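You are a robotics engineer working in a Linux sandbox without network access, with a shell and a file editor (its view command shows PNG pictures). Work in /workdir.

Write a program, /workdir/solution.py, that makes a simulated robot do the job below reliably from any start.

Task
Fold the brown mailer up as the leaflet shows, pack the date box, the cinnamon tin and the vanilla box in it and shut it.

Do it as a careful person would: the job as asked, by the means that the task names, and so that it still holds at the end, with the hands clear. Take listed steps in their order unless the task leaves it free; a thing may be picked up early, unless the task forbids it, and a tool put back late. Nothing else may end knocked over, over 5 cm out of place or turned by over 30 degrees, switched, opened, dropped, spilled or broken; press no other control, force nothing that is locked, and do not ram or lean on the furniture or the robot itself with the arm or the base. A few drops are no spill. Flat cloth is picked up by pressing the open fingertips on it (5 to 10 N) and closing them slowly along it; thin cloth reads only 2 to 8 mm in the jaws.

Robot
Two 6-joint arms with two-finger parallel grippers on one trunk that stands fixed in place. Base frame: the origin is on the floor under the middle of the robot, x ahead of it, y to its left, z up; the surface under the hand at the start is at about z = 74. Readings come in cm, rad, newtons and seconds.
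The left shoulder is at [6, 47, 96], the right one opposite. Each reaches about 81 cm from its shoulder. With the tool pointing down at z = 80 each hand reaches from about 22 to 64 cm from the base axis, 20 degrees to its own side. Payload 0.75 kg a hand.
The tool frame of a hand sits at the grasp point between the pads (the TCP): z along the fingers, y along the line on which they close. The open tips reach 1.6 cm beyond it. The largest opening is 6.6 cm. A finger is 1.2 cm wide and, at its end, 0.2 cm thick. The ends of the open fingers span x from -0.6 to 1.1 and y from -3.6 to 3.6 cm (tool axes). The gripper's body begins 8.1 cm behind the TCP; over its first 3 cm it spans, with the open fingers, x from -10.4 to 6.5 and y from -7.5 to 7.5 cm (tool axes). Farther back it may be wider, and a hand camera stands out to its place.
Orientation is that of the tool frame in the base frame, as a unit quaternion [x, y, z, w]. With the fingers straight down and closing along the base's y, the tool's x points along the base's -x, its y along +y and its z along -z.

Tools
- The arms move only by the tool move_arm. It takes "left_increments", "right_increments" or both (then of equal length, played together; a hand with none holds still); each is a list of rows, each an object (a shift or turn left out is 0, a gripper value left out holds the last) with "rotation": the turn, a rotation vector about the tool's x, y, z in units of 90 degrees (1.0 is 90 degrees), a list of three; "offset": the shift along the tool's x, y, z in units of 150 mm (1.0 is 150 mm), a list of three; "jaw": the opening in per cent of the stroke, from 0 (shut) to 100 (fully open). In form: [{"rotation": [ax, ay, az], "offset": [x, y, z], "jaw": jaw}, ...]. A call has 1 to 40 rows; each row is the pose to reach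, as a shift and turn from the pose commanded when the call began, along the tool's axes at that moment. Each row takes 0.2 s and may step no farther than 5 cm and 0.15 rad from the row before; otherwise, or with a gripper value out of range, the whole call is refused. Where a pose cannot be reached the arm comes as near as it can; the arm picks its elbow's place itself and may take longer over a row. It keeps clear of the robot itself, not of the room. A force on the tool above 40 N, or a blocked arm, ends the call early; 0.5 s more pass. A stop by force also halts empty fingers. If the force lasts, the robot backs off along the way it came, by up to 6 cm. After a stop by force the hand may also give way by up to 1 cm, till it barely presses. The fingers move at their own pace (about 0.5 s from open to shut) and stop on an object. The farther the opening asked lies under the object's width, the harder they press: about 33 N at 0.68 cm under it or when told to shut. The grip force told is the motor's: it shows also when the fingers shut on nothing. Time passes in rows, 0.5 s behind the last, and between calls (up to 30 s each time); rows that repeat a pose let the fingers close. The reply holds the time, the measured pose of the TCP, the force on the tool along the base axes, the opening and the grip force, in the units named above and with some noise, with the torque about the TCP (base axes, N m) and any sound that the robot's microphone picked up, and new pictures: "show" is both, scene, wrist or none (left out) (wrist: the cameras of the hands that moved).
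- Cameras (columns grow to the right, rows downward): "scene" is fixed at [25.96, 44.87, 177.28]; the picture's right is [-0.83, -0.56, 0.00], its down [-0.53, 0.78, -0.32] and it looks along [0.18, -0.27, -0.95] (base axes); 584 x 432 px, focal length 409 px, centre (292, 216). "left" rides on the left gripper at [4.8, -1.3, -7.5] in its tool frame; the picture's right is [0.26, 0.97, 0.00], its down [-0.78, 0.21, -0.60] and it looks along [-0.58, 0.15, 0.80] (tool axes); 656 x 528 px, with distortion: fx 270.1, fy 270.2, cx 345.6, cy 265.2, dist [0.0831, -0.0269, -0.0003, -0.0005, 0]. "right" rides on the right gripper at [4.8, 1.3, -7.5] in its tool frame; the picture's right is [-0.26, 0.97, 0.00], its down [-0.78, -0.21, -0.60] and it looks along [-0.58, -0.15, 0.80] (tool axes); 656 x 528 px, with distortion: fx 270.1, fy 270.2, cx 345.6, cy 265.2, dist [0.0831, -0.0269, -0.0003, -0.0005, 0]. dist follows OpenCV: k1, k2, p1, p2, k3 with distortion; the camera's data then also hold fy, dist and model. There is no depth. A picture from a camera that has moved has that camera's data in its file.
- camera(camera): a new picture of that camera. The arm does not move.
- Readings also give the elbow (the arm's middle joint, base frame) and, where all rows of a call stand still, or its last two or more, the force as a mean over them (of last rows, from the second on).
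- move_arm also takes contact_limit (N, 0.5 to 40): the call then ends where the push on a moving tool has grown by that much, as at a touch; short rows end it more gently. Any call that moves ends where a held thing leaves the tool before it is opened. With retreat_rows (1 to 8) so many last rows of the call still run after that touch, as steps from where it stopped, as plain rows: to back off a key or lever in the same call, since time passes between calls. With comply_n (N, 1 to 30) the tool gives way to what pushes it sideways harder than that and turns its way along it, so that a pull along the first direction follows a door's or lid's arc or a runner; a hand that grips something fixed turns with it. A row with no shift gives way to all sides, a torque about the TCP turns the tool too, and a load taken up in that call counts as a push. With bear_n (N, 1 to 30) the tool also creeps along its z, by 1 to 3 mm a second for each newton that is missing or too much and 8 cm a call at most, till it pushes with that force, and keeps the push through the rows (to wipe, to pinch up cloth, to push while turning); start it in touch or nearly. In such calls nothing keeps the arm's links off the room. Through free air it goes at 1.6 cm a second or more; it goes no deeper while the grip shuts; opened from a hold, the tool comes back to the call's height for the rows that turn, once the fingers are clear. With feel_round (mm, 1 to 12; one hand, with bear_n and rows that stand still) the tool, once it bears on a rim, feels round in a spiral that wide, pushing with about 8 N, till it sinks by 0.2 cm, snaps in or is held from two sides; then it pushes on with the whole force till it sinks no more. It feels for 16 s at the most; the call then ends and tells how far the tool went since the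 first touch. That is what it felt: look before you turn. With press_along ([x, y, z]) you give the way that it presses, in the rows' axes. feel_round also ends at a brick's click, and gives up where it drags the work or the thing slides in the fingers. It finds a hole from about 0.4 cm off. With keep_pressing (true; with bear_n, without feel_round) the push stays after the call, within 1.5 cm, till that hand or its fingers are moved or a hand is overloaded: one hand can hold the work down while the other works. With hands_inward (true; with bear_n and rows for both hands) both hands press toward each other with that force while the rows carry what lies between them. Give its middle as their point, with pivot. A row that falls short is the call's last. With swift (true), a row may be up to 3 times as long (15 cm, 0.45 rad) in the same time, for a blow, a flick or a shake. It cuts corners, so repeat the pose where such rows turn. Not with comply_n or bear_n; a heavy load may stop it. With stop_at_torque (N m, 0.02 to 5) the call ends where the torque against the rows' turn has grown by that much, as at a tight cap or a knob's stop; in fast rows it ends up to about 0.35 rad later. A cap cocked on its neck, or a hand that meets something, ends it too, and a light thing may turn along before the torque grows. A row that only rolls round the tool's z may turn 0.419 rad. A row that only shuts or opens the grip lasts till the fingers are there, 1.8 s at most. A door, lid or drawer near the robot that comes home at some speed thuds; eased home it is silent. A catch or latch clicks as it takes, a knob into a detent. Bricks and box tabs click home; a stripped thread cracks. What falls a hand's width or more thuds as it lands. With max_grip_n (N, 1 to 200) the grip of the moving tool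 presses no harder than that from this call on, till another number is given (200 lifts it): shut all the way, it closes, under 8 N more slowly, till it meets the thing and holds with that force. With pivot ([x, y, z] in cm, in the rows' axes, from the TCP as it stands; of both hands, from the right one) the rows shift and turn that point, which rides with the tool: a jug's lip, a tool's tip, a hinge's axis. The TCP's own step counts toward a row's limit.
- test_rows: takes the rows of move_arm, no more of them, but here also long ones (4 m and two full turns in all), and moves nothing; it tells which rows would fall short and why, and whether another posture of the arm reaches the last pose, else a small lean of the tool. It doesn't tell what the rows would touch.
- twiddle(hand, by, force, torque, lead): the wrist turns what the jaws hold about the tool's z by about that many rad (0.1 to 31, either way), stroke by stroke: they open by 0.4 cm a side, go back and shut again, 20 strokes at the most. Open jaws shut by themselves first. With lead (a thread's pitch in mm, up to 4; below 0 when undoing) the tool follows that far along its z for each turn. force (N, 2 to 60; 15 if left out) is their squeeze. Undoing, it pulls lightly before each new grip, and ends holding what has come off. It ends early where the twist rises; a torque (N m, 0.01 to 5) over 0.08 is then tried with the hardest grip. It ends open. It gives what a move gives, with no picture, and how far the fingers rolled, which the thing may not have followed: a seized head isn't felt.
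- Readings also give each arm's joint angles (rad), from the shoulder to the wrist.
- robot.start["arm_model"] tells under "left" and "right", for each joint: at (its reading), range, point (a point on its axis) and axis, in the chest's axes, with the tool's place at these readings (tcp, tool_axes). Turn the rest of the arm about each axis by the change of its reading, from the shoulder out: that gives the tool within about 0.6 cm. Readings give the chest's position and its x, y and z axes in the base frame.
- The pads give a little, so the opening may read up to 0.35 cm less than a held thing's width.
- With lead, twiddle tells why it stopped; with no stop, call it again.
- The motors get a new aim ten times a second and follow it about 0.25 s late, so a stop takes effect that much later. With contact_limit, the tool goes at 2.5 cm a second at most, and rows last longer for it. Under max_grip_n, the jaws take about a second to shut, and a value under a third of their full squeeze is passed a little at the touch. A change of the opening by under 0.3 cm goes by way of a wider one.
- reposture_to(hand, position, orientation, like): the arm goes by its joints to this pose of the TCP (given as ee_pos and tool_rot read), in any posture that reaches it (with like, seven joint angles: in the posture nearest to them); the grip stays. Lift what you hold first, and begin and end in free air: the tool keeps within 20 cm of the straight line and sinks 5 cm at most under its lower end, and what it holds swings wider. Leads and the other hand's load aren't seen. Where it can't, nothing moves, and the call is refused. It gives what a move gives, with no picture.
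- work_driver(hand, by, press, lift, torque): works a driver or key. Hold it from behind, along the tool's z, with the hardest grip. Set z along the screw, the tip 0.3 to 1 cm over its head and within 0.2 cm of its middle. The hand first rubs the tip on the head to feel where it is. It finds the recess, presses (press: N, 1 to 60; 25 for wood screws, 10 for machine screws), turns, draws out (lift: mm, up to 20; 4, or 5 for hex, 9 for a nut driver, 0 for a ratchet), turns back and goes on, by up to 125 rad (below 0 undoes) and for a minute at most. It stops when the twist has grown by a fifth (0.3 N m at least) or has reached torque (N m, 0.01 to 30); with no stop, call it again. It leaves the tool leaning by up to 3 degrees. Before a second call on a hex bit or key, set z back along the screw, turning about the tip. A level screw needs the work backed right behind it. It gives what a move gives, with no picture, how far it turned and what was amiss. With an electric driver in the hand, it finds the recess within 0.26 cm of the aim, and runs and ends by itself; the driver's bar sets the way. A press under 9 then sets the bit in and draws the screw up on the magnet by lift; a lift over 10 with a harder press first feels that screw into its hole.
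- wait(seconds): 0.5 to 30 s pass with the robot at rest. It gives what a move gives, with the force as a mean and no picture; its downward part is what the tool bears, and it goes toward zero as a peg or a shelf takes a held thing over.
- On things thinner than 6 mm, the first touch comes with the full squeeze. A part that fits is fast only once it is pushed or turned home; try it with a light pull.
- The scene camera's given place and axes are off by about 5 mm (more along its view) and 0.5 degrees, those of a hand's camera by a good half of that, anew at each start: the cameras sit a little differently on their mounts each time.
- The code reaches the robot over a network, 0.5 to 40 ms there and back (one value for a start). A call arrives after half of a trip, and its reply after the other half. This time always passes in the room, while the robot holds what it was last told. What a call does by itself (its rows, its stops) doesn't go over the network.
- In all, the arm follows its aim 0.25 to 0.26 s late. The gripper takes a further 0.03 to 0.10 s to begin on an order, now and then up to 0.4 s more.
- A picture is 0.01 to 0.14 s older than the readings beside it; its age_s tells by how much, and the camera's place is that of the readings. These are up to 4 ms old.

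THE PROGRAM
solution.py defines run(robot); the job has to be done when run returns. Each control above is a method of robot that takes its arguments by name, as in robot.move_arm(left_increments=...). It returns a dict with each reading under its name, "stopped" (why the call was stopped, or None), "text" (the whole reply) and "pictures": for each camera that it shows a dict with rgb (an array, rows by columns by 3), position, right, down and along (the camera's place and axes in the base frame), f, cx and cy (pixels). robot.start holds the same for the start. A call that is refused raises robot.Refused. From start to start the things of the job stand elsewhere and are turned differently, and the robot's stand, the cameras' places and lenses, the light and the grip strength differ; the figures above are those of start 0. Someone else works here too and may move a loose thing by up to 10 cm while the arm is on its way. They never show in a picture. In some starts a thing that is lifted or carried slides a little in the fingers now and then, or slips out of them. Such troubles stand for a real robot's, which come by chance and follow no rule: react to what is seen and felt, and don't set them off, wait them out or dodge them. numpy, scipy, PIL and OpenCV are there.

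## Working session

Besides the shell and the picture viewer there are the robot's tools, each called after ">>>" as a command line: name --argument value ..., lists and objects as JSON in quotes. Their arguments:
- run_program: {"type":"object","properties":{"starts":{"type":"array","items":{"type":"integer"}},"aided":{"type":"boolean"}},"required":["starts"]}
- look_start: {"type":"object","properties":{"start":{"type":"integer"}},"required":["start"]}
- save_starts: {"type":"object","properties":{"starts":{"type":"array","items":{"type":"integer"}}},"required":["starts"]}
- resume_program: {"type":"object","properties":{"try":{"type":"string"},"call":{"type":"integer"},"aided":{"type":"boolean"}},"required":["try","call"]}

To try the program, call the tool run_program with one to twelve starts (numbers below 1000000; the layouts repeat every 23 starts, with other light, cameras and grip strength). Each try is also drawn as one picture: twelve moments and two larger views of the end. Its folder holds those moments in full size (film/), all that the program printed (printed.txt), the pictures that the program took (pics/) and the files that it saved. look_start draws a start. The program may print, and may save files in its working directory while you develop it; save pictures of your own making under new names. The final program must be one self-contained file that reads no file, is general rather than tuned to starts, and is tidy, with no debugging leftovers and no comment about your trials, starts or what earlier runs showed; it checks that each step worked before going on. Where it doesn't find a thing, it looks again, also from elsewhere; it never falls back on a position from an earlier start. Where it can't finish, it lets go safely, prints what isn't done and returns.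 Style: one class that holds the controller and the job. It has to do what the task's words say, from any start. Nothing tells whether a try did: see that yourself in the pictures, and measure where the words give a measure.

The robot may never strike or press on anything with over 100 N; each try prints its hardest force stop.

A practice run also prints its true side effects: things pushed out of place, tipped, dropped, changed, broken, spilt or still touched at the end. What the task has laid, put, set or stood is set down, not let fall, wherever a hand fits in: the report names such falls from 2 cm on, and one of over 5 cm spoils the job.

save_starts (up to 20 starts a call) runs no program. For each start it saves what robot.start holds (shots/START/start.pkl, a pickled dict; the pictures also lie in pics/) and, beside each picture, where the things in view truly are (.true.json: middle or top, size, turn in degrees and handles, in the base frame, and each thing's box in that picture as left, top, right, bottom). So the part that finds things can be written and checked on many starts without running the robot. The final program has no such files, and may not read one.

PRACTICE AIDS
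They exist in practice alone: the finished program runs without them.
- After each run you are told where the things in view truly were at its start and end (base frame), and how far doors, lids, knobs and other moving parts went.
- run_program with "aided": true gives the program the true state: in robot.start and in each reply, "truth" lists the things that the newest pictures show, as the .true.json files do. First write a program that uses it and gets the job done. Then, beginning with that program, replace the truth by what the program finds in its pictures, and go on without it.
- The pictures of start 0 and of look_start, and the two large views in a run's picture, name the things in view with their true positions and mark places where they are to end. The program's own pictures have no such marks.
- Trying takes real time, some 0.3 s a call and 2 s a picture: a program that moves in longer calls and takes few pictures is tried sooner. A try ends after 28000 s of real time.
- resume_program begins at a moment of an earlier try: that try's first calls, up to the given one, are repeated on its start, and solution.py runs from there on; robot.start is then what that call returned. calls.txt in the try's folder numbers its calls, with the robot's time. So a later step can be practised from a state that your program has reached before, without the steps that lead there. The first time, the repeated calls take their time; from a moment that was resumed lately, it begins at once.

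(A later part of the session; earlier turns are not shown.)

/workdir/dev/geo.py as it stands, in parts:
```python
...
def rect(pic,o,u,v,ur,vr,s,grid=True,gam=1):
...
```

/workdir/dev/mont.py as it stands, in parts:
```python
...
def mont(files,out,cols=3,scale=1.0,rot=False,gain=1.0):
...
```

```bash
cd /workdir/dev; cat base0.py base1.py kin.py geo.py mont.py
```

```text
import numpy as np, cv2, pickle, time
from scipy.spatial.transform import Rotation as Rot, Slerp
np.set_printoptions(precision=2, suppress=True, linewidth=200)
def unit(v):
    v=np.array(v,float); return v/np.linalg.norm(v)
def frame(z,x):
    z=unit(z); x=unit(np.array(x,float)-np.dot(x,z)*z); return np.c_[x,np.cross(z,x),z]
class B:
    verbose=False
    def __init__(s,robot):
        s.r=robot; s.last=robot.start; s.cmd={h:s.pose(h) for h in ('left','right')}; s.log=[]
    def pose(s,h): return np.array(s.last[h+'_ee_pos'],float),Rot.from_quat(s.last[h+'_tool_rot']).as_matrix()
    def go(s,step=3.0,rstep=0.12,jaw={},show=None,hold=0,**kw):
        T={h:kw.pop(h) for h in ('left','right') if h in kw}
        n=1
        for h,(p,R) in T.items():
            p0,R0=s.cmd[h]
            n=max(n,int(np.ceil(np.linalg.norm(np.array(p)-p0)/step)),int(np.ceil(Rot.from_matrix(R0.T@R).magnitude()/rstep)))
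        P={}
        for h,(p,R) in T.items():
            p0,R0=s.cmd[h]; rv=Rot.from_matrix(R0.T@R).as_rotvec()
            P[h]=[(p0+(np.array(p)-p0)*t,R0@Rot.from_rotvec(rv*t).as_matrix()) for t in list(np.arange(1,n+1)/n)+[1]*hold]
        return s.play(P,jaw,show,**kw)
    def play(s,P,jaw={},show=None,**kw):
        n=len(next(iter(P.values())))
        for a in range(0,n,40):
            args={}
            for h,L in P.items():
                p0,R0=s.cmd[h]; rows=[]
                for p,R in L[a:a+40]:
                    row={'offset':(R0.T@(p-p0)/15).tolist(),'rotation':(Rot.from_matrix(R0.T@R).as_rotvec()/(np.pi/2)).tolist()}
                    if h in jaw: row['jaw']=jaw[h]
                    rows.append(row)
                args[h+'_increments']=rows; s.cmd[h]=L[a:a+40][-1]
            if show and a+40>=n: args['show']=show
            s.last=s.r.move_arm(**args,**kw); s.log.append(s.last)
            for h in P:
                p,R=s.pose(h)
                if s.verbose or s.last['stopped']: print(len(s.log),h,'err',p-s.cmd[h][0],'F',s.last[h+'_wrist_force'],'w',s.last[h+'_width'],s.last['stopped'])
        return s.last
    def save(s): pickle.dump(s.log,open('log.pkl','wb'))
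def short(n): return n.replace('brown mailer ','').replace('right ','R').replace('left ','L').replace(' wall','').replace('wall ','').replace(' ','')
class X(B):
    def __init__(s,robot):
        super().__init__(robot); s.T={}; s.note(robot.start)
    def note(s,r,show=False):
        new={t['name']:t for t in r.get('truth',[])}; s.T.update(new)
        if 'brown mailer' in new:
            m=new['brown mailer']; a=np.radians(m['yaw']); s.c=np.array([*m['centre'][:2],74.0])
            s.M=np.array([[np.cos(a),-np.sin(a),0],[np.sin(a),np.cos(a),0],[0,0,1]])
        if show: print('   t=%.1f'%s.last['clock'],{short(n):round(t['now']) for n,t in sorted(new.items()) if 'now' in t and abs(t['now'])>0.5},[(t['centre'],t['yaw'],t['tilt']) for n,t in new.items() if n=='brown mailer'])
    def see(s,cam='scene'):
        r=s.r.camera(camera=cam); s.log.append(r); s.note(r,True); return r
    def W(s,p): return s.c+s.M@np.array(p,float)
    def tip(s,p,z,x,off=(0,0,1.6)):
        R=s.M@frame(z,x); return s.W(p)-R@np.array(off,float),R
    def where(s,h,off=(0,0,1.6)):
        p,R=s.pose(h); return s.M.T@(p+R@np.array(off,float)-s.c)
    def sync(s,h,k=1.0):
        p,R=s.pose(h); s.cmd[h]=(p,R)
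    def rel(s,h,d,**kw):
        p,R=s.cmd[h]; return s.go(**{h:(p+s.M@np.array(d,float),R)},**kw)
import numpy as np
from scipy.spatial.transform import Rotation as Rot
ACT=[0,1,3,4,5,6]
def rotm(a,t):
    K=np.array([[0,-a[2],a[1]],[a[2],0,-a[0]],[-a[1],a[0],0]]); return np.eye(3)+np.sin(t)*K+(1-np.cos(t))*K@K
class Kin:
    def __init__(s,start,h):
        m=start['arm_model'][h]; c=np.array(start['chest position'])
        s.at=np.array(m['at'])[ACT]; s.pt=np.array(m['point'])[ACT]+[0,0,96]; s.ax=np.array(m['axis'])[ACT]; s.ax/=np.linalg.norm(s.ax,axis=1)[:,None]
        s.tcp=np.array(m['tcp'])+[0,0,96]; s.R0=Rot.from_matrix(np.array(m['tool_axes']).T).as_matrix(); s.rng=np.array(m['range'])[ACT]
    def fk(s,q,full=False):
        R=np.eye(3); t=np.zeros(3); P=[];A=[]
        for i in range(6):
            P.append(R@s.pt[i]+t); A.append(R@s.ax[i])
            Q=rotm(s.ax[i],q[i]-s.at[i]); t=R@(s.pt[i]-Q@s.pt[i])+t; R=R@Q
        p=R@s.tcp+t
        if full: return p,R@s.R0,np.array(P),np.array(A)
        return p,R@s.R0
    def ik(s,p,R,q):
        q=np.array(q,float)
        for it in range(30):
            p0,R0,P,A=s.fk(q,True); e=np.r_[p-p0,20*Rot.from_matrix(R@R0.T).as_rotvec()]
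            if np.abs(e).max()<1e-4: break
            J=np.vstack([np.cross(A,p0-P).T,20*A.T]); d=np.linalg.solve(J.T@J+1e-2*np.eye(6),J.T@e)
            q=q+d*min(1,0.4/np.abs(d).max())
        return q
import numpy as np, cv2, pickle, json
from scipy.spatial.transform import Rotation as Rot
def proj(pic,P):
    P=np.asarray(P,float); d=P-np.asarray(pic['position'])
    z=d@np.asarray(pic['along']); x=d@np.asarray(pic['right'])/z; y=d@np.asarray(pic['down'])/z
    if 'dist' in pic:
        k1,k2,p1,p2,k3=pic['dist']; r=np.minimum(x*x+y*y,3.0); s=1+k1*r+k2*r*r
        x,y=x*s+2*p1*x*y+p2*(r+2*x*x),y*s+p1*(r+2*y*y)+2*p2*x*y
    return np.stack([pic['f']*x+pic['cx'],pic.get('fy',pic['f'])*y+pic['cy']],-1)
def rect(pic,o,u,v,ur,vr,s,grid=True,gam=1):
    U,V=np.meshgrid(np.arange(ur[0],ur[1],1/s),np.arange(vr[1],vr[0],-1/s))
    q=proj(pic,np.asarray(o)+U[...,None]*np.asarray(u)+V[...,None]*np.asarray(v)).astype(np.float32)
    im=cv2.remap(pic['rgb'][...,::-1].copy(),q[...,0],q[...,1],cv2.INTER_CUBIC)
    im=(255*(im/255.)**(1/gam)).astype(np.uint8)
    if grid:
        ov=im.copy()
        for a in range(int(np.ceil(ur[0])),int(ur[1])+1):
            x=int(round((a-ur[0])*s))
            if a%grid==0: cv2.line(ov,(x,0),(x,im.shape[0]),(255,255,0) if a%5 else (0,0,255),1)
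            if a%5==0: cv2.putText(im,str(a),(x+2,12),0,0.45,(0,0,255),1)
        for a in range(int(np.ceil(vr[0])),int(vr[1])+1):
            y=int(round((vr[1]-a)*s))
            if a%grid==0: cv2.line(ov,(0,y),(im.shape[1],y),(255,255,0) if a%5 else (0,0,255),1)
            if a%5==0: cv2.putText(im,str(a),(2,y-2),0,0.45,(0,0,255),1)
        im=cv2.addWeighted(im,0.75,ov,0.25,0)
    return im
import sys, cv2, numpy as np
def mont(files,out,cols=3,scale=1.0,rot=False,gain=1.0):
    ims=[]
    for f in files:
        im=cv2.imread(f) if isinstance(f,str) else f
        if rot: im=im[::-1,::-1].copy()
        if gain!=1: im=(255*(im/255.)**(1/gain)).astype(np.uint8)
        im=cv2.resize(im,None,fx=scale,fy=scale,interpolation=cv2.INTER_AREA if scale<1 else cv2.INTER_CUBIC)
        if isinstance(f,str): cv2.putText(im,f.split('/')[-1][:-4],(5,18),0,0.55,(0,255,255),1)
        ims.append(im)
    H=max(i.shape[0] for i in ims);W=max(i.shape[1] for i in ims)
    rows=(len(ims)+cols-1)//cols
    M=np.zeros((rows*H,cols*W,3),np.uint8)
    for k,i in enumerate(ims): M[k//cols*H:k//cols*H+i.shape[0],k%cols*W:k%cols*W+i.shape[1]]=i
    cv2.imwrite(out,M)
if __name__=='__main__':
    mont(sys.argv[3:],'dev/v.png',int(sys.argv[1]),float(sys.argv[2]))
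```

```bash
cd /workdir/dev; cat flatfit.py cal2.py tips.py
```

```text
import numpy as np, cv2
from scipy.spatial.transform import Rotation as Rot
from scipy.optimize import least_squares
from scipy.ndimage import map_coordinates
from geo import proj
HALF=[(0,-13.45),(10,-13.45),(10.1,-13.3),(13.4,-13.15),(15.75,-11.7),(15.75,-6.65),(15.5,-6.45),(15.5,-6.15),(17.63,-6.15),(17.63,-5.85),(25.5,-5.55),(25.5,5.55),(17.63,5.85),(17.63,6.15),(15.5,6.15),(15.5,6.45),(15.75,6.65),(15.75,11.7),(13.4,13.15),(10,13.35),(9.3,13.6),(10.5,13.9),(12,14.8),(14,16.7),(15.65,18.9),(15.65,22.5),(9.3,24.8),(9.3,25.39),(8.8,25.39),(8.8,30.4),(8.3,31.65),(7,32.2),(0,32.2)]
def outline(step=0.5):
    P=np.array(HALF); P=np.vstack([P,P[-2::-1]*[-1,1]]); S=[];N=[]
    for a,b in zip(P[:-1],P[1:]):
        L=np.linalg.norm(b-a)
        if L<1: continue
        n=np.array([(b-a)[1],-(b-a)[0]])/L
        for t in np.arange(0.3,L-0.29,step): S.append(a+(b-a)*t/L); N.append(n)
    S=np.array(S);N=np.array(N); k=~((np.abs(S[:,0])<1.3)&(S[:,1]<0))
    return S[k],N[k],P
def feat(pic):
    im=cv2.GaussianBlur(pic['rgb'].astype(np.float32),(0,0),0.7); l=np.log(im+4)
    f=(l[...,1]-l[...,2])*0.7-(l[...,0]-l[...,1]); ok=(l[...,0]-l[...,2]>0.2)&(l[...,0]-l[...,2]<0.8)&(im[...,0]>55)&(np.abs(f)<0.2)
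    return f+0.12*l[...,1],ok
def moved(pic,x):
    Q=Rot.from_rotvec(x[3:]).as_matrix(); d=dict(pic); d['position']=pic['position']+x[:3]
    for k in ('right','down','along'): d[k]=Q@pic[k]
    return d
def search(F,ok,q,n,rng,w=3):
    t=np.arange(-rng-w,rng+w+1); X=q[:,None]+n[:,None]*t[None,:,None]
    v=map_coordinates(F,[X[...,1],X[...,0]],order=1); o=map_coordinates(ok.astype(np.float32),[X[...,1],X[...,0]],order=1,cval=0)>0.9
    k=np.r_[np.ones(w),0,-np.ones(w)]/w
    W=np.lib.stride_tricks.sliding_window_view(v,2*w+1,1); O=np.lib.stride_tricks.sliding_window_view(o,2*w+1,1)
    g=(W@k)*(O[...,0]&O[...,-1]); j=np.clip(g.argmax(1),1,g.shape[1]-2); i=np.arange(len(q))
    a,b,c=g[i,j-1],g[i,j],g[i,j+1]; d=np.clip(0.5*(a-c)/np.minimum(a-2*b+c,-1e-6),-1,1)
    return j-rng+d,b
def fit(pic,c,yaw,ranges=(30,20,12,6,4,3),prior=(1.0,0.06)):
    S,N,_=outline(); M=Rot.from_euler('z',yaw).as_matrix()
    P=np.c_[S,0*S[:,0]]@M.T+[c[0],c[1],74.27]; Nn=np.c_[N,0*S[:,0]]@M.T; T=np.cross([0,0,1],Nn)
    F,ok=feat(pic); x=np.zeros(6)
    for rg in ranges:
        d=moved(pic,x); q=proj(d,P); t=proj(d,P+0.1*T)-q; n=np.c_[t[:,1],-t[:,0]]; n/=np.linalg.norm(n,axis=1)[:,None]; n*=np.sign(((proj(d,P+0.1*Nn)-q)*n).sum(1))[:,None]
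        s,g=search(F,ok,q,n,rg); k=(g>0.04)&((P-d['position'])@d['along']>3)
        tgt=q+n*s[:,None]
        r=least_squares(lambda x:np.r_[((proj(moved(pic,x),P[k])-tgt[k])*n[k]).sum(1),x[:3]/prior[0],x[3:]/prior[1]],x,loss='cauchy',f_scale=max(rg/5,0.7)); x=r.x
    res=r.fun[:-6]
    return x,dict(P=P[k],S=S[k],N=N[k],tgt=tgt[k],n=n[k],res=res,cov=np.linalg.inv(r.jac.T@r.jac))
import sys,pickle; sys.path.insert(0,'dev')
from flatfit import *; from geo import *; from kin import *
np.set_printoptions(precision=2,suppress=True,linewidth=200)
out=pickle.load(open('dev/cal27.pkl','rb')); S=pickle.load(open('shots/4/start.pkl','rb'))
def grav(K,q):
    p,R,P,A=K.fk(q,True); m=[(1,(P[1]+P[2])/2,0.8),(3,(P[2]+P[4])/2,0.8),(5,P[4]+R[:,2]*8-R[:,0]*0.8,0.9)]
    return np.array([sum(w*np.cross(c-P[j],[0,0,-9.8])@A[j] for k,c,w in m if k>=j)/100 for j in range(6)])
for h in ('left','right'):
    K=Kin(S,h); D=[o for o in out if o[0]==h]
    def cam(x,r):
        pic=r['pictures'][h]; q=np.array(r[h+'_joint angles'])[ACT]; p,R=K.fk(q)
        C=np.c_[pic['right'],pic['down'],pic['along']]; lp=R.T@(pic['position']-p); lC=R.T@C
        p2,R2=K.fk(q+x[:6]+x[12:18]*grav(K,q))
        Q=Rot.from_rotvec([0,0,x[20]]).as_matrix(); c=np.array([30.7,14.4,74])
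        p2=Q@(p2-c)+c+[x[18],x[19],0]; R2=Q@R2
        d=dict(pic); d['position']=p2+R2@(lp+x[6:9]); C=R2@Rot.from_rotvec(x[9:12]).as_matrix()@lC
        d['right'],d['down'],d['along']=C.T; return d,p2,p
    for name,sg in (('off',[.04]*6+[1e-5]*6+[1e-6]*6+[.05,.05,.002]),('off+mount',[.04]*6+[.2]*3+[.005]*3+[1e-6]*6+[.05,.05,.002]),('+flex',[.04]*6+[.2]*3+[.005]*3+[.005,.005,.005,.03,.03,.03]+[.05,.05,.002])):
        sg=np.array(sg)
        def res(y):
            x=y*sg; return np.concatenate([((proj(cam(x,r)[0],I['P'])-I['tgt'])*I['n']).sum(1) for _,r,_,I in D]+[y*3])
        r=least_squares(res,np.zeros(21),loss='cauchy',f_scale=1.5); x=r.x*sg
        print(h,name,'med px %.2f'%np.median(np.abs(r.fun[:-21])),np.degrees(x[:6]),x[6:9],np.degrees(x[9:12]),np.degrees(x[12:18]),x[18:20])
        E=[]
        for _,rr,xx,I in D:
            d,p2,p=cam(x,rr); d0=moved(rr['pictures'][h],xx)
            C=np.c_[d['right'],d['down'],d['along']];C0=np.c_[d0['right'],d0['down'],d0['along']]
            E.append(np.r_[d0['position']+C0@C.T@(p2-d['position'])-p2,np.degrees(Rot.from_matrix(C0@C.T).as_rotvec())])
        print('    rms',np.sqrt(np.mean(np.square(E),0)))
import sys,pickle; sys.path.insert(0,'dev')
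from geo import *; from flatfit import search
from scipy.optimize import least_squares
np.set_printoptions(precision=2,suppress=True,linewidth=200)
# left camera pixel model: corners a(+x) b(-x), directions of long edges
M={'l':dict(a=(262,181),b=(260,209),da=(-1,0.02),db=(-0.52,0.85)),'r':dict(a=(445,228),b=(433,250),da=(0.87,0.48),db=(0.27,0.96))}
from scipy.ndimage import map_coordinates
def corners(g,m):
    a,b=np.array(m['a'],float),np.array(m['b'],float); da=np.array(m['da']);db=np.array(m['db']); cen=(a+b)/2+10*(da+db)
    segs=[(a+da*5,a+da*35),(a+(b-a)*.2,a+(b-a)*.8),(b+db*5,b+db*35)]; Q=[];N=[]
    for p,q in segs:
        n=np.array([(q-p)[1],-(q-p)[0]]); n/=np.linalg.norm(n); n*=np.sign(n@(p-cen)); Q.append(np.linspace(p,q,14)); N.append(n)
    best=max(((sum((map_coordinates(g,(q+[dx,dy]+3*n).T[::-1],order=0)-map_coordinates(g,(q+[dx,dy]-3*n).T[::-1],order=0)).sum() for q,n in zip(Q,N)),dx,dy) for dx in range(-24,25,2) for dy in range(-24,25,2)))
    lines=[]
    for q,n in zip(Q,N):
        q=q+best[1:]; s,w=search(-g,np.ones(g.shape,bool),q,np.tile(n,(len(q),1)),5,2); pts=(q+s[:,None]*n).astype(np.float32)
        vx,vy,x,y=cv2.fitLine(pts,cv2.DIST_HUBER,0.5,0.01,0.01).ravel(); lines.append(np.array([vy,-vx,vx*y-vy*x]))
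    A=np.cross(lines[0],lines[1]);B=np.cross(lines[2],lines[1]); return A[:2]/A[2],B[:2]/B[2],lines
R_=[]
for h in ('left','right'):
    O=[]
    for i in range(23):
        S=pickle.load(open(f'shots/{i}/start.pkl','rb')); pic=S['pictures'][h]; g=np.sqrt(pic['rgb'].max(2).astype(np.float32))
        p=np.array(S[h+'_ee_pos']); R=Rot.from_quat(S[h+'_tool_rot']).as_matrix()
        if h=='right': g=cv2.warpAffine(g,np.array([[-1,0,2*pic['cx']],[0,1,0]]),g.shape[::-1])
        o=[]
        for k in 'lr':
            a,b,l=corners(g,M[k]); 
            for px in (a,b,a+30*np.sign(np.dot([-l[0][1],l[0][0]],M[k]['da']))*np.array([-l[0][1],l[0][0]]),b+30*np.sign(np.dot([-l[2][1],l[2][0]],M[k]['db']))*np.array([-l[2][1],l[2][0]])):
                if h=='right': px=np.array([2*pic['cx']-px[0],px[1]])
                n=cv2.undistortPoints(px.reshape(1,1,2).astype(float),np.array([[pic['f'],0,pic['cx']],[0,pic['fy'],pic['cy']],[0,0,1]]),pic['dist']).ravel()
                d=R.T@(pic['along']+n[0]*pic['right']+n[1]*pic['down']); c=R.T@(pic['position']-p); o.append((c+d*(1.6-c[2])/d[2])[:2])
        O.append(np.ravel(o)); 
        if i==0: print(c)
    O=np.array(O); print(h,O.mean(0),'\n',O.std(0),'\n gap',(O[:,9]-O[:,1]).mean(),(O[:,9]-O[:,1]).std(),(O[:,0]-O[:,2]).std(),(O[:,0]-O[:,8]).std(),(O[:,1]-O[:,3]).std())
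```

View /workdir/start0/pics/000_scene.png

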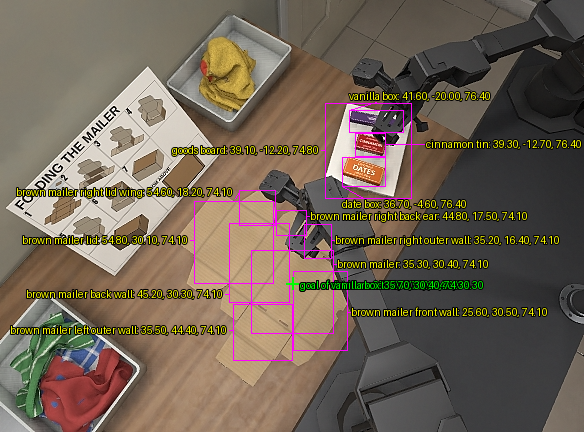

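```bash
cd /workdir; python3 - <<'E'
import json,glob,pickle,numpy as np
for i in range(23):
    f=glob.glob(f'shots/{i}/pics/*scene.true.json')[0]; T=json.load(open(f))
    T=T if isinstance(T,list) else T.get('things',T)
    if i==0:
        for t in T: print(t)
    d={t['name']:t for t in T}
    print(i,[(n[:8],d[n].get('centre',d[n].get('top')),d[n].get('yaw')) for n in d if n=='brown mailer' or 'board' in n or 'date' in n])
E
ls runs/010_start27; cat runs/010_start27/solution.py | tail -30
```

```text
{'name': 'brown mailer', 'centre': [35.3, 30.4, 74.1], 'size': [20.6, 12.3, 0.3], 'yaw': -91.0, 'tilt': 0, 'foot_top_z': [74.0, 74.3], 'box': [251, 250, 333, 333]}
{'name': 'date box', 'centre': [36.7, -4.6, 76.4], 'size': [10.5, 5.0, 1.7], 'yaw': -166.0, 'tilt': 0, 'foot_top_z': [75.6, 77.3], 'box': [342, 157, 385, 186]}
{'name': 'brown mailer inside', 'top': [35.7, 30.4, 74.3], 'size': [16.2, 9.6], 'yaw': -91.0}
{'name': 'cinnamon tin', 'centre': [39.3, -12.7, 76.4], 'size': [8.0, 4.5, 1.6], 'yaw': -162.0, 'tilt': 0, 'foot_top_z': [75.6, 77.2], 'box': [355, 133, 385, 156]}
{'name': 'vanilla box', 'centre': [41.6, -20.0, 76.4], 'size': [15.0, 3.0, 1.6], 'yaw': -159.0, 'tilt': 0, 'foot_top_z': [75.6, 77.2], 'box': [349, 110, 403, 132]}
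{'name': 'brown mailer right outer wall', 'centre': [35.2, 16.4, 74.1], 'moves': 'turns', 'axis': [-1.0, 0.01, 0.0], 'pivot': [35.2, 20.1, 74.1], 'now': 0.0, 'shut_open': [90.0, 0.0], 'box': [304, 224, 331, 258]}
{'name': 'goods board', 'centre': [39.1, -12.2, 74.8], 'size': [19.0, 25.0, 1.6], 'yaw': -162.0, 'tilt': 0, 'foot_top_z': [74.0, 75.6], 'box': [325, 103, 411, 198]}
{'name': 'brown mailer right front ear', 'centre': [25.5, 17.8, 74.1], 'handles': [[25.9, 15.6, 74.1]], 'moves': 'turns', 'axis': [-1.0, 0.01, 0.0], 'pivot': [25.3, 20.5, 74.1], 'now': -0.0, 'shut_open': [90.0, 0.0]}
{'name': 'brown mailer right wall top', 'centre': [35.1, 12.4, 74.1], 'moves': 'turns', 'axis': [-1.0, 0.01, 0.0], 'pivot': [35.1, 12.8, 74.1], 'now': 0.0, 'shut_open': [90.0, 0.0]}
{'name': 'brown mailer front wall', 'centre': [25.6, 30.5, 74.1], 'moves': 'turns', 'axis': [0.01, 1.0, 0.0], 'pivot': [29.2, 30.5, 74.1], 'now': 0.0, 'shut_open': [90.0, 0.0], 'box': [293, 271, 347, 350]}
{'name': 'brown mailer right back ear', 'centre': [44.8, 17.5, 74.1], 'handles': [[44.4, 15.3, 74.1]], 'moves': 'turns', 'axis': [-1.0, 0.01, 0.0], 'pivot': [45.1, 20.3, 74.1], 'now': 0.0, 'shut_open': [90.0, 0.0], 'box': [276, 210, 306, 235]}
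{'name': 'brown mailer back wall', 'centre': [45.2, 30.3, 74.1], 'moves': 'turns', 'axis': [-0.01, -1.0, 0.0], 'pivot': [41.5, 30.3, 74.1], 'now': -0.0, 'shut_open': [90.0, 0.0], 'box': [229, 223, 289, 302]}
{'name': 'brown mailer right inner wall', 'centre': [35.1, 8.5, 74.1], 'handles': [[35.0, 5.7, 74.1]], 'moves': 'turns', 'axis': [-1.0, 0.01, 0.0], 'pivot': [35.1, 12.1, 74.1], 'now': 0.0, 'shut_open': [90.0, 0.0]}
{'name': 'brown mailer right lid wing', 'centre': [54.6, 18.2, 74.1], 'handles': [[55.8, 15.3, 74.1]], 'moves': 'turns', 'axis': [-1.0, 0.01, 0.0], 'pivot': [54.5, 21.0, 74.1], 'now': 0.0, 'shut_open': [90.0, 0.0], 'box': [239, 190, 275, 225]}
{'name': 'brown mailer left outer wall', 'centre': [35.5, 44.4, 74.1], 'moves': 'turns', 'axis': [1.0, -0.01, 0.0], 'pivot': [35.5, 40.7, 74.1], 'now': 0.0, 'shut_open': [90.0, 0.0], 'box': [233, 304, 292, 360]}
{'name': 'brown mailer lid', 'centre': [54.8, 30.1, 74.1], 'moves': 'turns', 'axis': [-0.01, -1.0, 0.0], 'pivot': [48.8, 30.2, 74.1], 'now': -0.0, 'shut_open': [90.0, 0.0], 'box': [194, 201, 273, 283]}
0 [('brown ma', [35.3, 30.4, 74.1], -91.0), ('date box', [36.7, -4.6, 76.4], -166.0), ('goods bo', [39.1, -12.2, 74.8], -162.0)]
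1 [('brown ma', [34.6, 19.7, 74.1], -80.0), ('date box', [52.7, -15.7, 76.4], 149.0), ('goods bo', [49.0, -22.8, 74.8], 152.0)]
2 [('brown ma', [39.7, 22.7, 74.1], -66.0), ('date box', [41.9, -26.5, 76.4], -86.0), ('goods bo', [49.9, -25.4, 74.8], -82.0)]
3 [('brown ma', [27.9, 23.3, 74.1], -86.0), ('date box', [44.2, -33.7, 76.4], -3.0), ('goods bo', [44.2, -25.7, 74.8], 0.0)]
4 [('brown ma', [30.7, 14.4, 74.1], -74.0), ('date box', [40.5, -32.4, 76.4], -62.0)]
5 [('brown ma', [36.3, 28.6, 74.1], -66.0), ('date box', [59.5, -12.3, 76.4], 81.0)]
6 [('brown ma', [40.2, 24.0, 74.1], -69.0), ('date box', [46.9, -15.6, 76.4], 92.0), ('goods bo', [38.9, -16.4, 74.8], 95.0)]
7 [('brown ma', [27.4, 32.5, 74.1], -93.0), ('date box', [42.8, -5.3, 76.4], 164.0), ('goods bo', [41.0, -13.1, 74.8], 167.0)]
8 [('brown ma', [32.4, 17.5, 74.1], -90.0), ('date box', [42.5, -25.0, 76.4], -128.0), ('goods bo', [49.1, -29.5, 74.8], -124.0)]
9 [('brown ma', [38.4, 31.9, 74.1], -92.0), ('date box', [35.1, -21.4, 76.4], -4.0), ('goods bo', [35.1, -13.4, 74.8], 0.0)]
10 [('brown ma', [44.5, 27.1, 74.1], -57.0), ('date box', [48.1, -24.2, 76.4], 55.0), ('goods bo', [41.3, -20.0, 74.8], 58.0)]
11 [('brown ma', [32.0, 24.9, 74.1], -60.0), ('date box', [36.3, -14.5, 76.4], -120.0), ('goods bo', [43.4, -18.1, 74.8], -117.0)]
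12 [('brown ma', [34.3, 24.9, 74.1], -87.0), ('date box', [47.7, -19.9, 76.4], 67.0), ('goods bo', [40.2, -17.2, 74.8], 70.0)]
13 [('brown ma', [38.0, 10.7, 74.1], -59.0), ('date box', [46.3, -38.8, 76.4], 73.0), ('goods bo', [38.5, -36.9, 74.8], 76.0)]
14 [('brown ma', [34.1, 19.9, 74.1], -79.0), ('date box', [45.3, -16.5, 76.4], 170.0), ('goods bo', [44.3, -24.4, 74.8], 173.0)]
15 [('brown ma', [44.4, 27.6, 74.1], -32.0), ('date box', [35.4, -25.3, 76.4], -2.0), ('goods bo', [35.2, -17.3, 74.8], 1.0)]
16 [('brown ma', [34.4, 32.0, 74.1], -114.0), ('date box', [34.6, -19.7, 76.4], -46.0)]
17 [('brown ma', [38.0, 22.5, 74.1], -66.0), ('date box', [46.7, -31.0, 76.4], 15.0), ('goods bo', [44.3, -23.4, 74.8], 18.0)]
18 [('brown ma', [34.2, 29.3, 74.1], -57.0), ('date box', [47.3, -12.5, 76.4], 178.0), ('goods bo', [47.4, -20.5, 74.8], -179.0)]
19 [('brown ma', [37.5, 28.7, 74.1], -90.0), ('date box', [44.6, -7.0, 76.4], 172.0), ('goods bo', [44.0, -15.0, 74.8], 175.0)]
20 [('brown ma', [41.3, 29.7, 74.1], -54.0), ('date box', [35.8, -9.9, 76.4], 178.0), ('goods bo', [36.0, -17.9, 74.8], -178.0)]
21 [('brown ma', [49.8, 30.7, 74.1], 6.0), ('date box', [42.3, -9.3, 76.4], 150.0), ('goods bo', [38.7, -16.4, 74.8], 153.0)]
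22 [('brown ma', [33.1, 22.1, 74.1], -86.0), ('date box', [44.7, -27.6, 76.4], -55.0), ('goods bo', [51.0, -22.6, 74.8], -51.0)]
calls.txt
film
film.png
pics
printed.txt
rec.pkl
solution.py
                args[h+'_increments']=rows; s.cmd[h]=L[a:a+40][-1]
            if show and a+40>=n: args['show']=show
            s.last=s.r.move_arm(**args,**kw); s.log.append(s.last)
            for h in P:
                p,R=s.pose(h)
                if s.verbose or s.last['stopped']: print(len(s.log),h,'err',p-s.cmd[h][0],'F',s.last[h+'_wrist_force'],'w',s.last[h+'_width'],s.last['stopped'])
        return s.last
    def save(s): pickle.dump(s.log,open('log.pkl','wb'))
def run(robot):
    b=B(robot); rng=np.random.default_rng(1); rec=[]
    m=[t for t in robot.start['truth'] if t['name']=='brown mailer'][0]; c=np.array(m['centre'])
    home={'left':np.array([30,50,100.]),'right':np.array([30,-40,100.])}
    D=frame([0,0,-1],[-1,0,0])
    for h in home:
        b.last=robot.reposture_to(hand=h,position=home[h].tolist(),orientation=Rot.from_matrix(D).as_quat().tolist()); b.cmd[h]=(home[h],D); print(b.last['text'][:60],b.last[h+'_ee_pos'])
    rec.append(('scene',None,robot.camera(camera='scene'),None))
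    for h,sh in (('left',np.array([6,47,96.])),('right',np.array([6,-47,96.]))):
        n=0
        while n<36:
            p=c+[rng.uniform(-8,12),rng.uniform(-22,12),rng.uniform(7,20)]
            rad=unit((p-sh)*[1,1,0]); az=np.arctan2(rad[1],rad[0])+rng.uniform(-0.9,0.9); t=rng.uniform(-0.2,0.9)
            z=np.array([np.cos(az)*np.sin(t),np.sin(az)*np.sin(t),-np.cos(t)])
            R=frame(z,[-np.cos(az),-np.sin(az),-0.3])@Rot.from_rotvec([0,0,rng.uniform(-1.6,1.6)]).as_matrix()
            w=p-20*z
            if np.linalg.norm(w-sh)>57 or w[0]<24: continue
            cam=p+R@[4.8,0,-7.5]; al=R@[-0.58,0,0.8]; good=al[2]<-0.45 and np.linalg.norm((cam+al*(74-cam[2])/al[2]-c-[5,0,0])[:2])<17
            if n%3==0 and not good: continue
            prev=b.cmd[h]; b.go(**{h:(p,R)},show='wrist' if n%3==0 else None,hold=2); rec.append((h,b.cmd[h],b.last,prev)); n+=1
        b.go(**{h:(home[h],D)})
    pickle.dump(rec,open('rec.pkl','wb'))
```

```bash
cd /workdir; cat dev/lag.py; ls runs/010_start13; cat > dev/k2.py <<'E'
import numpy as np
from scipy.spatial.transform import Rotation as Rot
def rz(a): c,s=np.cos(a),np.sin(a); return np.array([[c,-s,0],[s,c,0],[0,0,1]])
def ry(a): c,s=np.cos(a),np.sin(a); return np.array([[c,0,s],[0,1,0],[-s,0,c]])
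SG={'left':-1,'right':1}
def fk(h,q,full=False):
    s=SG[h]; S=np.array([6,-47*s,96.]); A=rz(s*q[0]); B=A@ry(q[1]); C=B@ry(q[2]); D=C@rz(s*q[3]); E=D@ry(q[4]); R=E@rz(s*q[5])
    el=S+B@[5.956,0,30]; w=el+30*C[:,2]; p=w+19.97*R[:,2]
    if full: return p,R,np.array([S,S,el,w,w,w]),np.array([[0,0,s],A[:,1],A[:,1],s*C[:,2],D[:,1],s*R[:,2]])
    return p,R
def ik(h,p,R,q0):
    s=SG[h]; d=p-19.97*R[:,2]-[6,-47*s,96.]; L=np.hypot(5.956,30); al=np.arctan2(5.956,30)
    g=np.arccos(np.clip((d@d-L*L-900)/(60*L),-1,1)); t=np.arctan2(np.hypot(*d[:2]),d[2])-np.arctan2(30*np.sin(g),L+30*np.cos(g)); az=np.arctan2(d[1],d[0])
    W=(rz(az)@ry(t+g)).T@R; out=[]
    for k in (1,-1):
        q=np.array([s*az,t-al,g+al,s*np.arctan2(k*W[1,2],k*W[0,2]),k*np.arccos(np.clip(W[2,2],-1,1)),s*np.arctan2(k*W[2,1],-k*W[2,0])])
        out.append(q0+(q-q0+np.pi)%(2*np.pi)-np.pi)
    return min(out,key=lambda q:np.abs(q-q0).sum())
E
python3 - <<'E'
import sys,pickle,os; sys.path.insert(0,'dev')
from k2 import *
np.set_printoptions(precision=2,suppress=True,linewidth=200)
ACT=[0,1,3,4,5,6]
def grav(h,q):
    p,R,P,A=fk(h,q,True); m=[(1,(P[1]+P[2])/2,0.8),(3,(P[2]+P[4])/2,0.8),(5,P[4]+R[:,2]*8-R[:,0]*0.8,0.9)]
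    return np.array([sum(w*np.cross(c-P[j],[0,0,-9.8])@A[j] for k,c,w in m if k>=j)/100 for j in range(6)])
for f in ('runs/010_start27/rec.pkl','runs/010_start13/rec.pkl'):
    if not os.path.exists(f): continue
    rec=pickle.load(open(f,'rb'))
    for h in SG:
        D=[]
        for hh,c,r,prev in rec:
            if hh!=h: continue
            q=np.array(r[h+'_joint angles'])[ACT]; qc=ik(h,*c,q)
            if np.abs(q-qc).max()>0.08: continue
            rv=Rot.from_matrix(c[1].T@prev[1]).as_rotvec(); qp=ik(h,c[0]+0.15*(prev[0]-c[0]),c[1]@Rot.from_rotvec(0.15*rv).as_matrix(),qc)
            D.append((q-qc,qc-qp,grav(h,q)))
        D=np.array(D); print(f,h,len(D))
        for j in range(6):
            k=np.abs(D[:,1,j])>0.01; e=np.degrees(D[k,0,j]); d=np.sign(D[k,1,j]); g=D[k,2,j]
            A=np.c_[np.ones(k.sum()),-d]; x=np.linalg.lstsq(A,e,rcond=None)[0]
            B=np.c_[g,-d,-d*np.abs(g)]; y=np.linalg.lstsq(B,e,rcond=None)[0]
            print('  ',j,k.sum(),x,'rms %.2f'%(e-A@x).std(),'| g',y,'rms %.2f'%np.sqrt(np.mean((e-B@y)**2)),'g range %.1f %.1f'%(g.min(),g.max()))
E
```

```text
import sys,pickle; sys.path.insert(0,'dev')
from kin import *
np.set_printoptions(precision=2,suppress=True,linewidth=200)
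for run,st in (('010_start27',4),('010_start13',13)):
    S=pickle.load(open(f'shots/{st}/start.pkl','rb')); L=pickle.load(open(f'runs/{run}/rec.pkl','rb'))
    for h in ('left','right'):
        K=Kin(S,h); E=[];Dn=[];Q=[]
        for hh,cmd,r,prev in L:
            if hh!=h: continue
            q=np.array(r[h+'_joint angles'])[ACT]; qc=K.ik(*cmd,q)
            rv=Rot.from_matrix(cmd[1].T@prev[1]).as_rotvec()
            qp=K.ik(cmd[0]+0.1*(prev[0]-cmd[0]),cmd[1]@Rot.from_rotvec(0.1*rv).as_matrix(),qc)
            E.append(np.degrees(q-qc)); Dn.append(np.degrees(qc-qp)); Q.append(q)
        E=np.array(E);Dn=np.array(Dn);Q=np.array(Q)
        ok=np.abs(E).max(1)<2.5
        print(run,h,ok.sum(),np.where(~ok)[0][:3])
        for j in range(6):
            a=E[ok&(Dn[:,j]>0.3),j]; b=E[ok&(Dn[:,j]<-0.3),j]
            if len(a) and len(b): print('  j',j,'pos %.2f+-%.2f neg %.2f+-%.2f'%(a.mean(),a.std(),b.mean(),b.std()))
        if h=='left' and st==4:
            for k in range(0,36,3): print(E[k],np.sign(Dn[k]),Q[k],L[k+1][2][h+'_wrist_force'])
calls.txt
film
film.png
pics
printed.txt
rec.pkl
solution.py
runs/010_start27/rec.pkl left 9
   0 7 [0.04 0.3 ] rms 0.28 | g [0.   0.31 0.  ] rms 0.29 g range 0.0 0.0
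   1 7 [0.91 0.5 ] rms 0.12 | g [0.15 0.26 0.06] rms 0.08 g range 5.2 8.3
   2 9 [0.44 0.45] rms 0.11 | g [ 0.15  0.78 -0.11] rms 0.11 g range 2.7 3.8
   3 7 [-0.08  0.24] rms 0.25 | g [ 6.01  0.22 -5.77] rms 0.24 g range -0.3 0.1
   4 8 [-0.11 -0.05] rms 0.16 | g [ 1.69  0.12 -3.28] rms 0.16 g range -0.1 0.1
   5 9 [-0.09  0.29] rms 0.42 | g [-4.02  0.33 -3.78] rms 0.43 g range -0.0 0.0
runs/010_start27/rec.pkl right 2
   0 2 [0.1  0.18] rms 0.00 | g [0.   0.18 0.  ] rms 0.10 g range 0.0 0.0
   1 2 [ 0.17 -0.17] rms 0.14 | g [-0.24 -4.22  0.24] rms 0.00 g range 7.8 8.4
   2 2 [0.72 0.72] rms 0.46 | g [  1.56 -10.14   1.56] rms 0.00 g range 3.6 3.9
   3 1 [-0.06  0.06] rms 0.00 | g [0.04 0.09 0.04] rms 0.00 g range -0.4 -0.4
   4 2 [-0.16  0.16] rms 0.15 | g [-1.62  0.15  1.62] rms 0.00 g range 0.0 0.1
   5 2 [-0.04 -0.02] rms 0.00 | g [ 1.84  0.04 -1.84] rms 0.00 g range -0.0 0.0
runs/010_start13/rec.pkl left 15
   0 10 [-0.    0.15] rms 0.11 | g [0.   0.15 0.  ] rms 0.11 g range 0.0 0.0
   1 13 [1.03 0.55] rms 0.26 | g [ 0.16 -0.25  0.13] rms 0.15 g range 4.3 9.1
   2 14 [0.55 0.6 ] rms 0.31 | g [0.16 0.35 0.07] rms 0.30 g range 2.6 4.0
   3 11 [-0.17  0.38] rms 0.45 | g [ 4.09  0.46 -3.8 ] rms 0.42 g range -0.4 0.3
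   4 14 [0.03 0.03] rms 0.33 | g [ 0.28 -0.15  1.12] rms 0.26 g range -0.6 0.3
   5 15 [0.09 0.43] rms 0.42 | g [ 0.53  0.22 17.67] rms 0.38 g range -0.0 0.0
runs/010_start13/rec.pkl right 11
   0 11 [-0.    0.31] rms 0.06 | g [0.   0.31 0.  ] rms 0.06 g range 0.0 0.0
   1 9 [1.07 0.61] rms 0.10 | g [0.14 0.28 0.06] rms 0.08 g range 6.2 9.7
   2 10 [0.88 0.52] rms 0.19 | g [ 0.27  2.45 -0.55] rms 0.19 g range 3.3 4.0
   3 9 [ 0.06 -0.12] rms 0.20 | g [-0.58 -0.17  0.01] rms 0.16 g range -0.4 0.4
   4 11 [-0.14  0.12] rms 0.18 | g [-0.59  0.19 -0.18] rms 0.17 g range -0.0 0.4
   5 11 [-0.12  0.14] rms 0.34 | g [56.73  0.27 48.09] rms 0.31 g range -0.0 0.0
```

```bash
cd /workdir; ls runs/010_start13/pics | head -5; python3 - <<'E'
import sys,pickle; sys.path.insert(0,'dev')
from geo import *; from mont import mont
ims=[]
for i in range(23):
    S=pickle.load(open(f'shots/{i}/start.pkl','rb')); im=rect(S['pictures']['scene'],[0,0,74],[0,-1,0],[1,0,0],(-70,45),(5,90),2.6,grid=False,gam=1.3)
    for x in range(10,90,10): cv2.line(im,(0,int((90-x)*2.6)),(6,int((90-x)*2.6)),(0,0,255),1)
    cv2.line(im,(182,0),(182,10),(0,0,255),1)
    cv2.putText(im,str(i),(260,210),0,0.7,(0,255,255),2); ims.append(im)
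mont(ims,'dev/v.png',5)
E
```

```text
000_left.json
000_left.png
000_right.json
000_right.png
000_scene.json
```

View /workdir/dev/v.png

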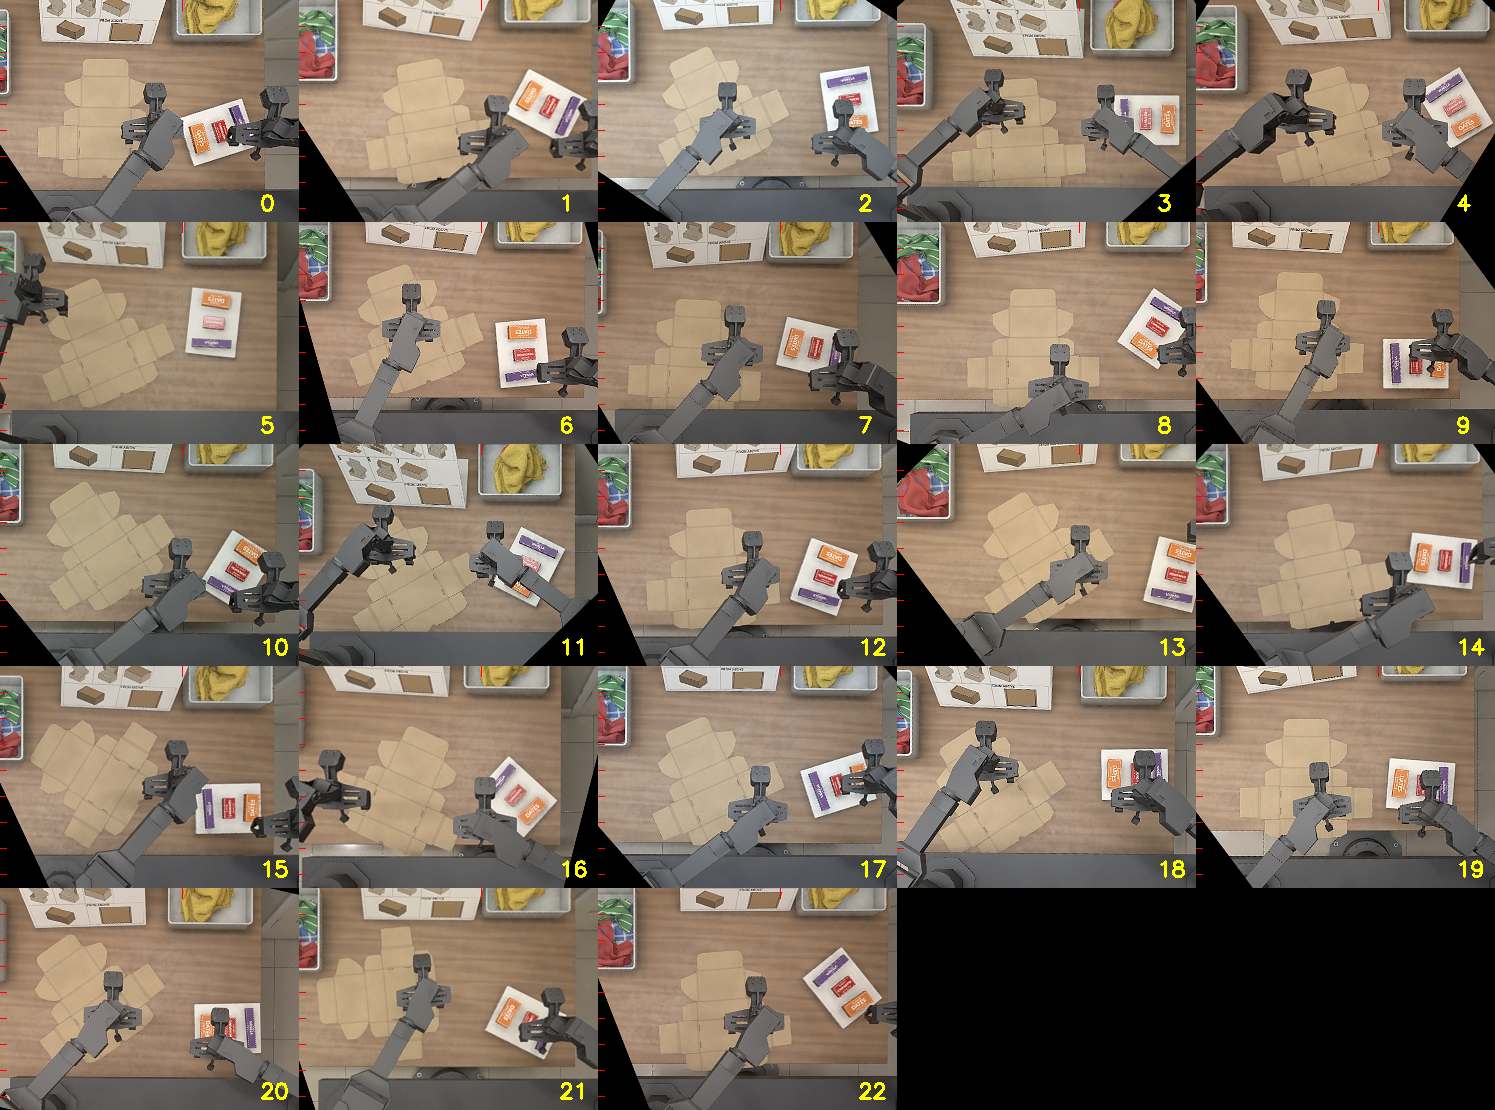

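```bash
cd /workdir; python3 dev/tips.py; python3 - <<'E'
import pickle
S=pickle.load(open('/workdir/shots/3/start.pkl','rb'))
print({k:(type(v).__name__) for k,v in S.items()})
for c,p in S['pictures'].items(): print(c,{k:v for k,v in p.items() if k!='rgb'})
E
```

```text
[ 4.83 -1.26 -7.48]
left [ 0.87 -3.32 -0.18 -3.31  0.54 -4.27 -1.44 -3.76  0.83  3.36 -0.19  3.36  0.52  4.63 -1.53  4.26] 
 [0.19 0.16 0.2  0.16 0.22 0.16 0.23 0.18 0.18 0.23 0.19 0.23 0.22 0.24 0.23 0.26] 
 gap 6.684942188567903 0.20023715228895145 0.03651186494777932 0.02362740177345478 0.009559122990896752
[ 4.78  1.27 -7.38]
right [ 0.97  3.35 -0.06  3.34  0.65  4.29 -1.3   3.79  0.95 -3.19 -0.04 -3.19  0.66 -4.43 -1.35 -4.06] 
 [0.21 0.18 0.21 0.19 0.25 0.18 0.24 0.21 0.22 0.24 0.22 0.24 0.26 0.24 0.26 0.27] 
 gap -6.546344829014347 0.21512600434373572 0.03622043421270899 0.02784723965767406 0.009976017659233111
{'stopped': 'NoneType', 'text': 'str', 'clock': 'float', 'left_ee_pos': 'list', 'left_tool_rot': 'list', 'left_wrist_force': 'list', 'left_wrist_torque': 'list', 'left_width': 'float', 'left_gripper_force': 'float', 'left_joint angles': 'list', 'left_elbow': 'list', 'right_ee_pos': 'list', 'right_tool_rot': 'list', 'right_wrist_force': 'list', 'right_wrist_torque': 'list', 'right_width': 'float', 'right_gripper_force': 'float', 'right_joint angles': 'list', 'right_elbow': 'list', 'chest position': 'list', 'chest axes': 'list', 'pictures': 'dict', 'arm_model': 'dict'}
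scene {'position': array([  5.94, -21.63, 213.4 ]), 'right': array([ 0.6625, -0.749 ,  0.    ]), 'down': array([-0.6987, -0.618 , -0.3604]), 'along': array([ 0.2699,  0.2388, -0.9328]), 'f': 593.5, 'cx': 292.0, 'cy': 216.0, 'age_s': 0.024}
right {'position': array([ 27.75, -12.59, 108.24]), 'right': array([ 0.2504,  0.968 , -0.0161]), 'down': array([ 0.7846, -0.1932,  0.5892]), 'along': array([ 0.5672, -0.1602, -0.8079]), 'f': 270.1, 'cx': 345.6, 'cy': 265.2, 'fy': 270.2, 'dist': array([ 0.0831, -0.0269, -0.0003, -0.0005,  0.    ]), 'model': 'radial', 'age_s': 0.035}
left {'position': array([ 32.62,  17.42, 106.07]), 'right': array([-0.2543,  0.967 ,  0.0188]), 'down': array([0.785 , 0.195 , 0.5881]), 'along': array([ 0.565 ,  0.1642, -0.8086]), 'f': 270.1, 'cx': 345.6, 'cy': 265.2, 'fy': 270.2, 'dist': array([ 0.0831, -0.0269, -0.0003, -0.0005,  0.    ]), 'model': 'radial', 'age_s': 0.035}
```

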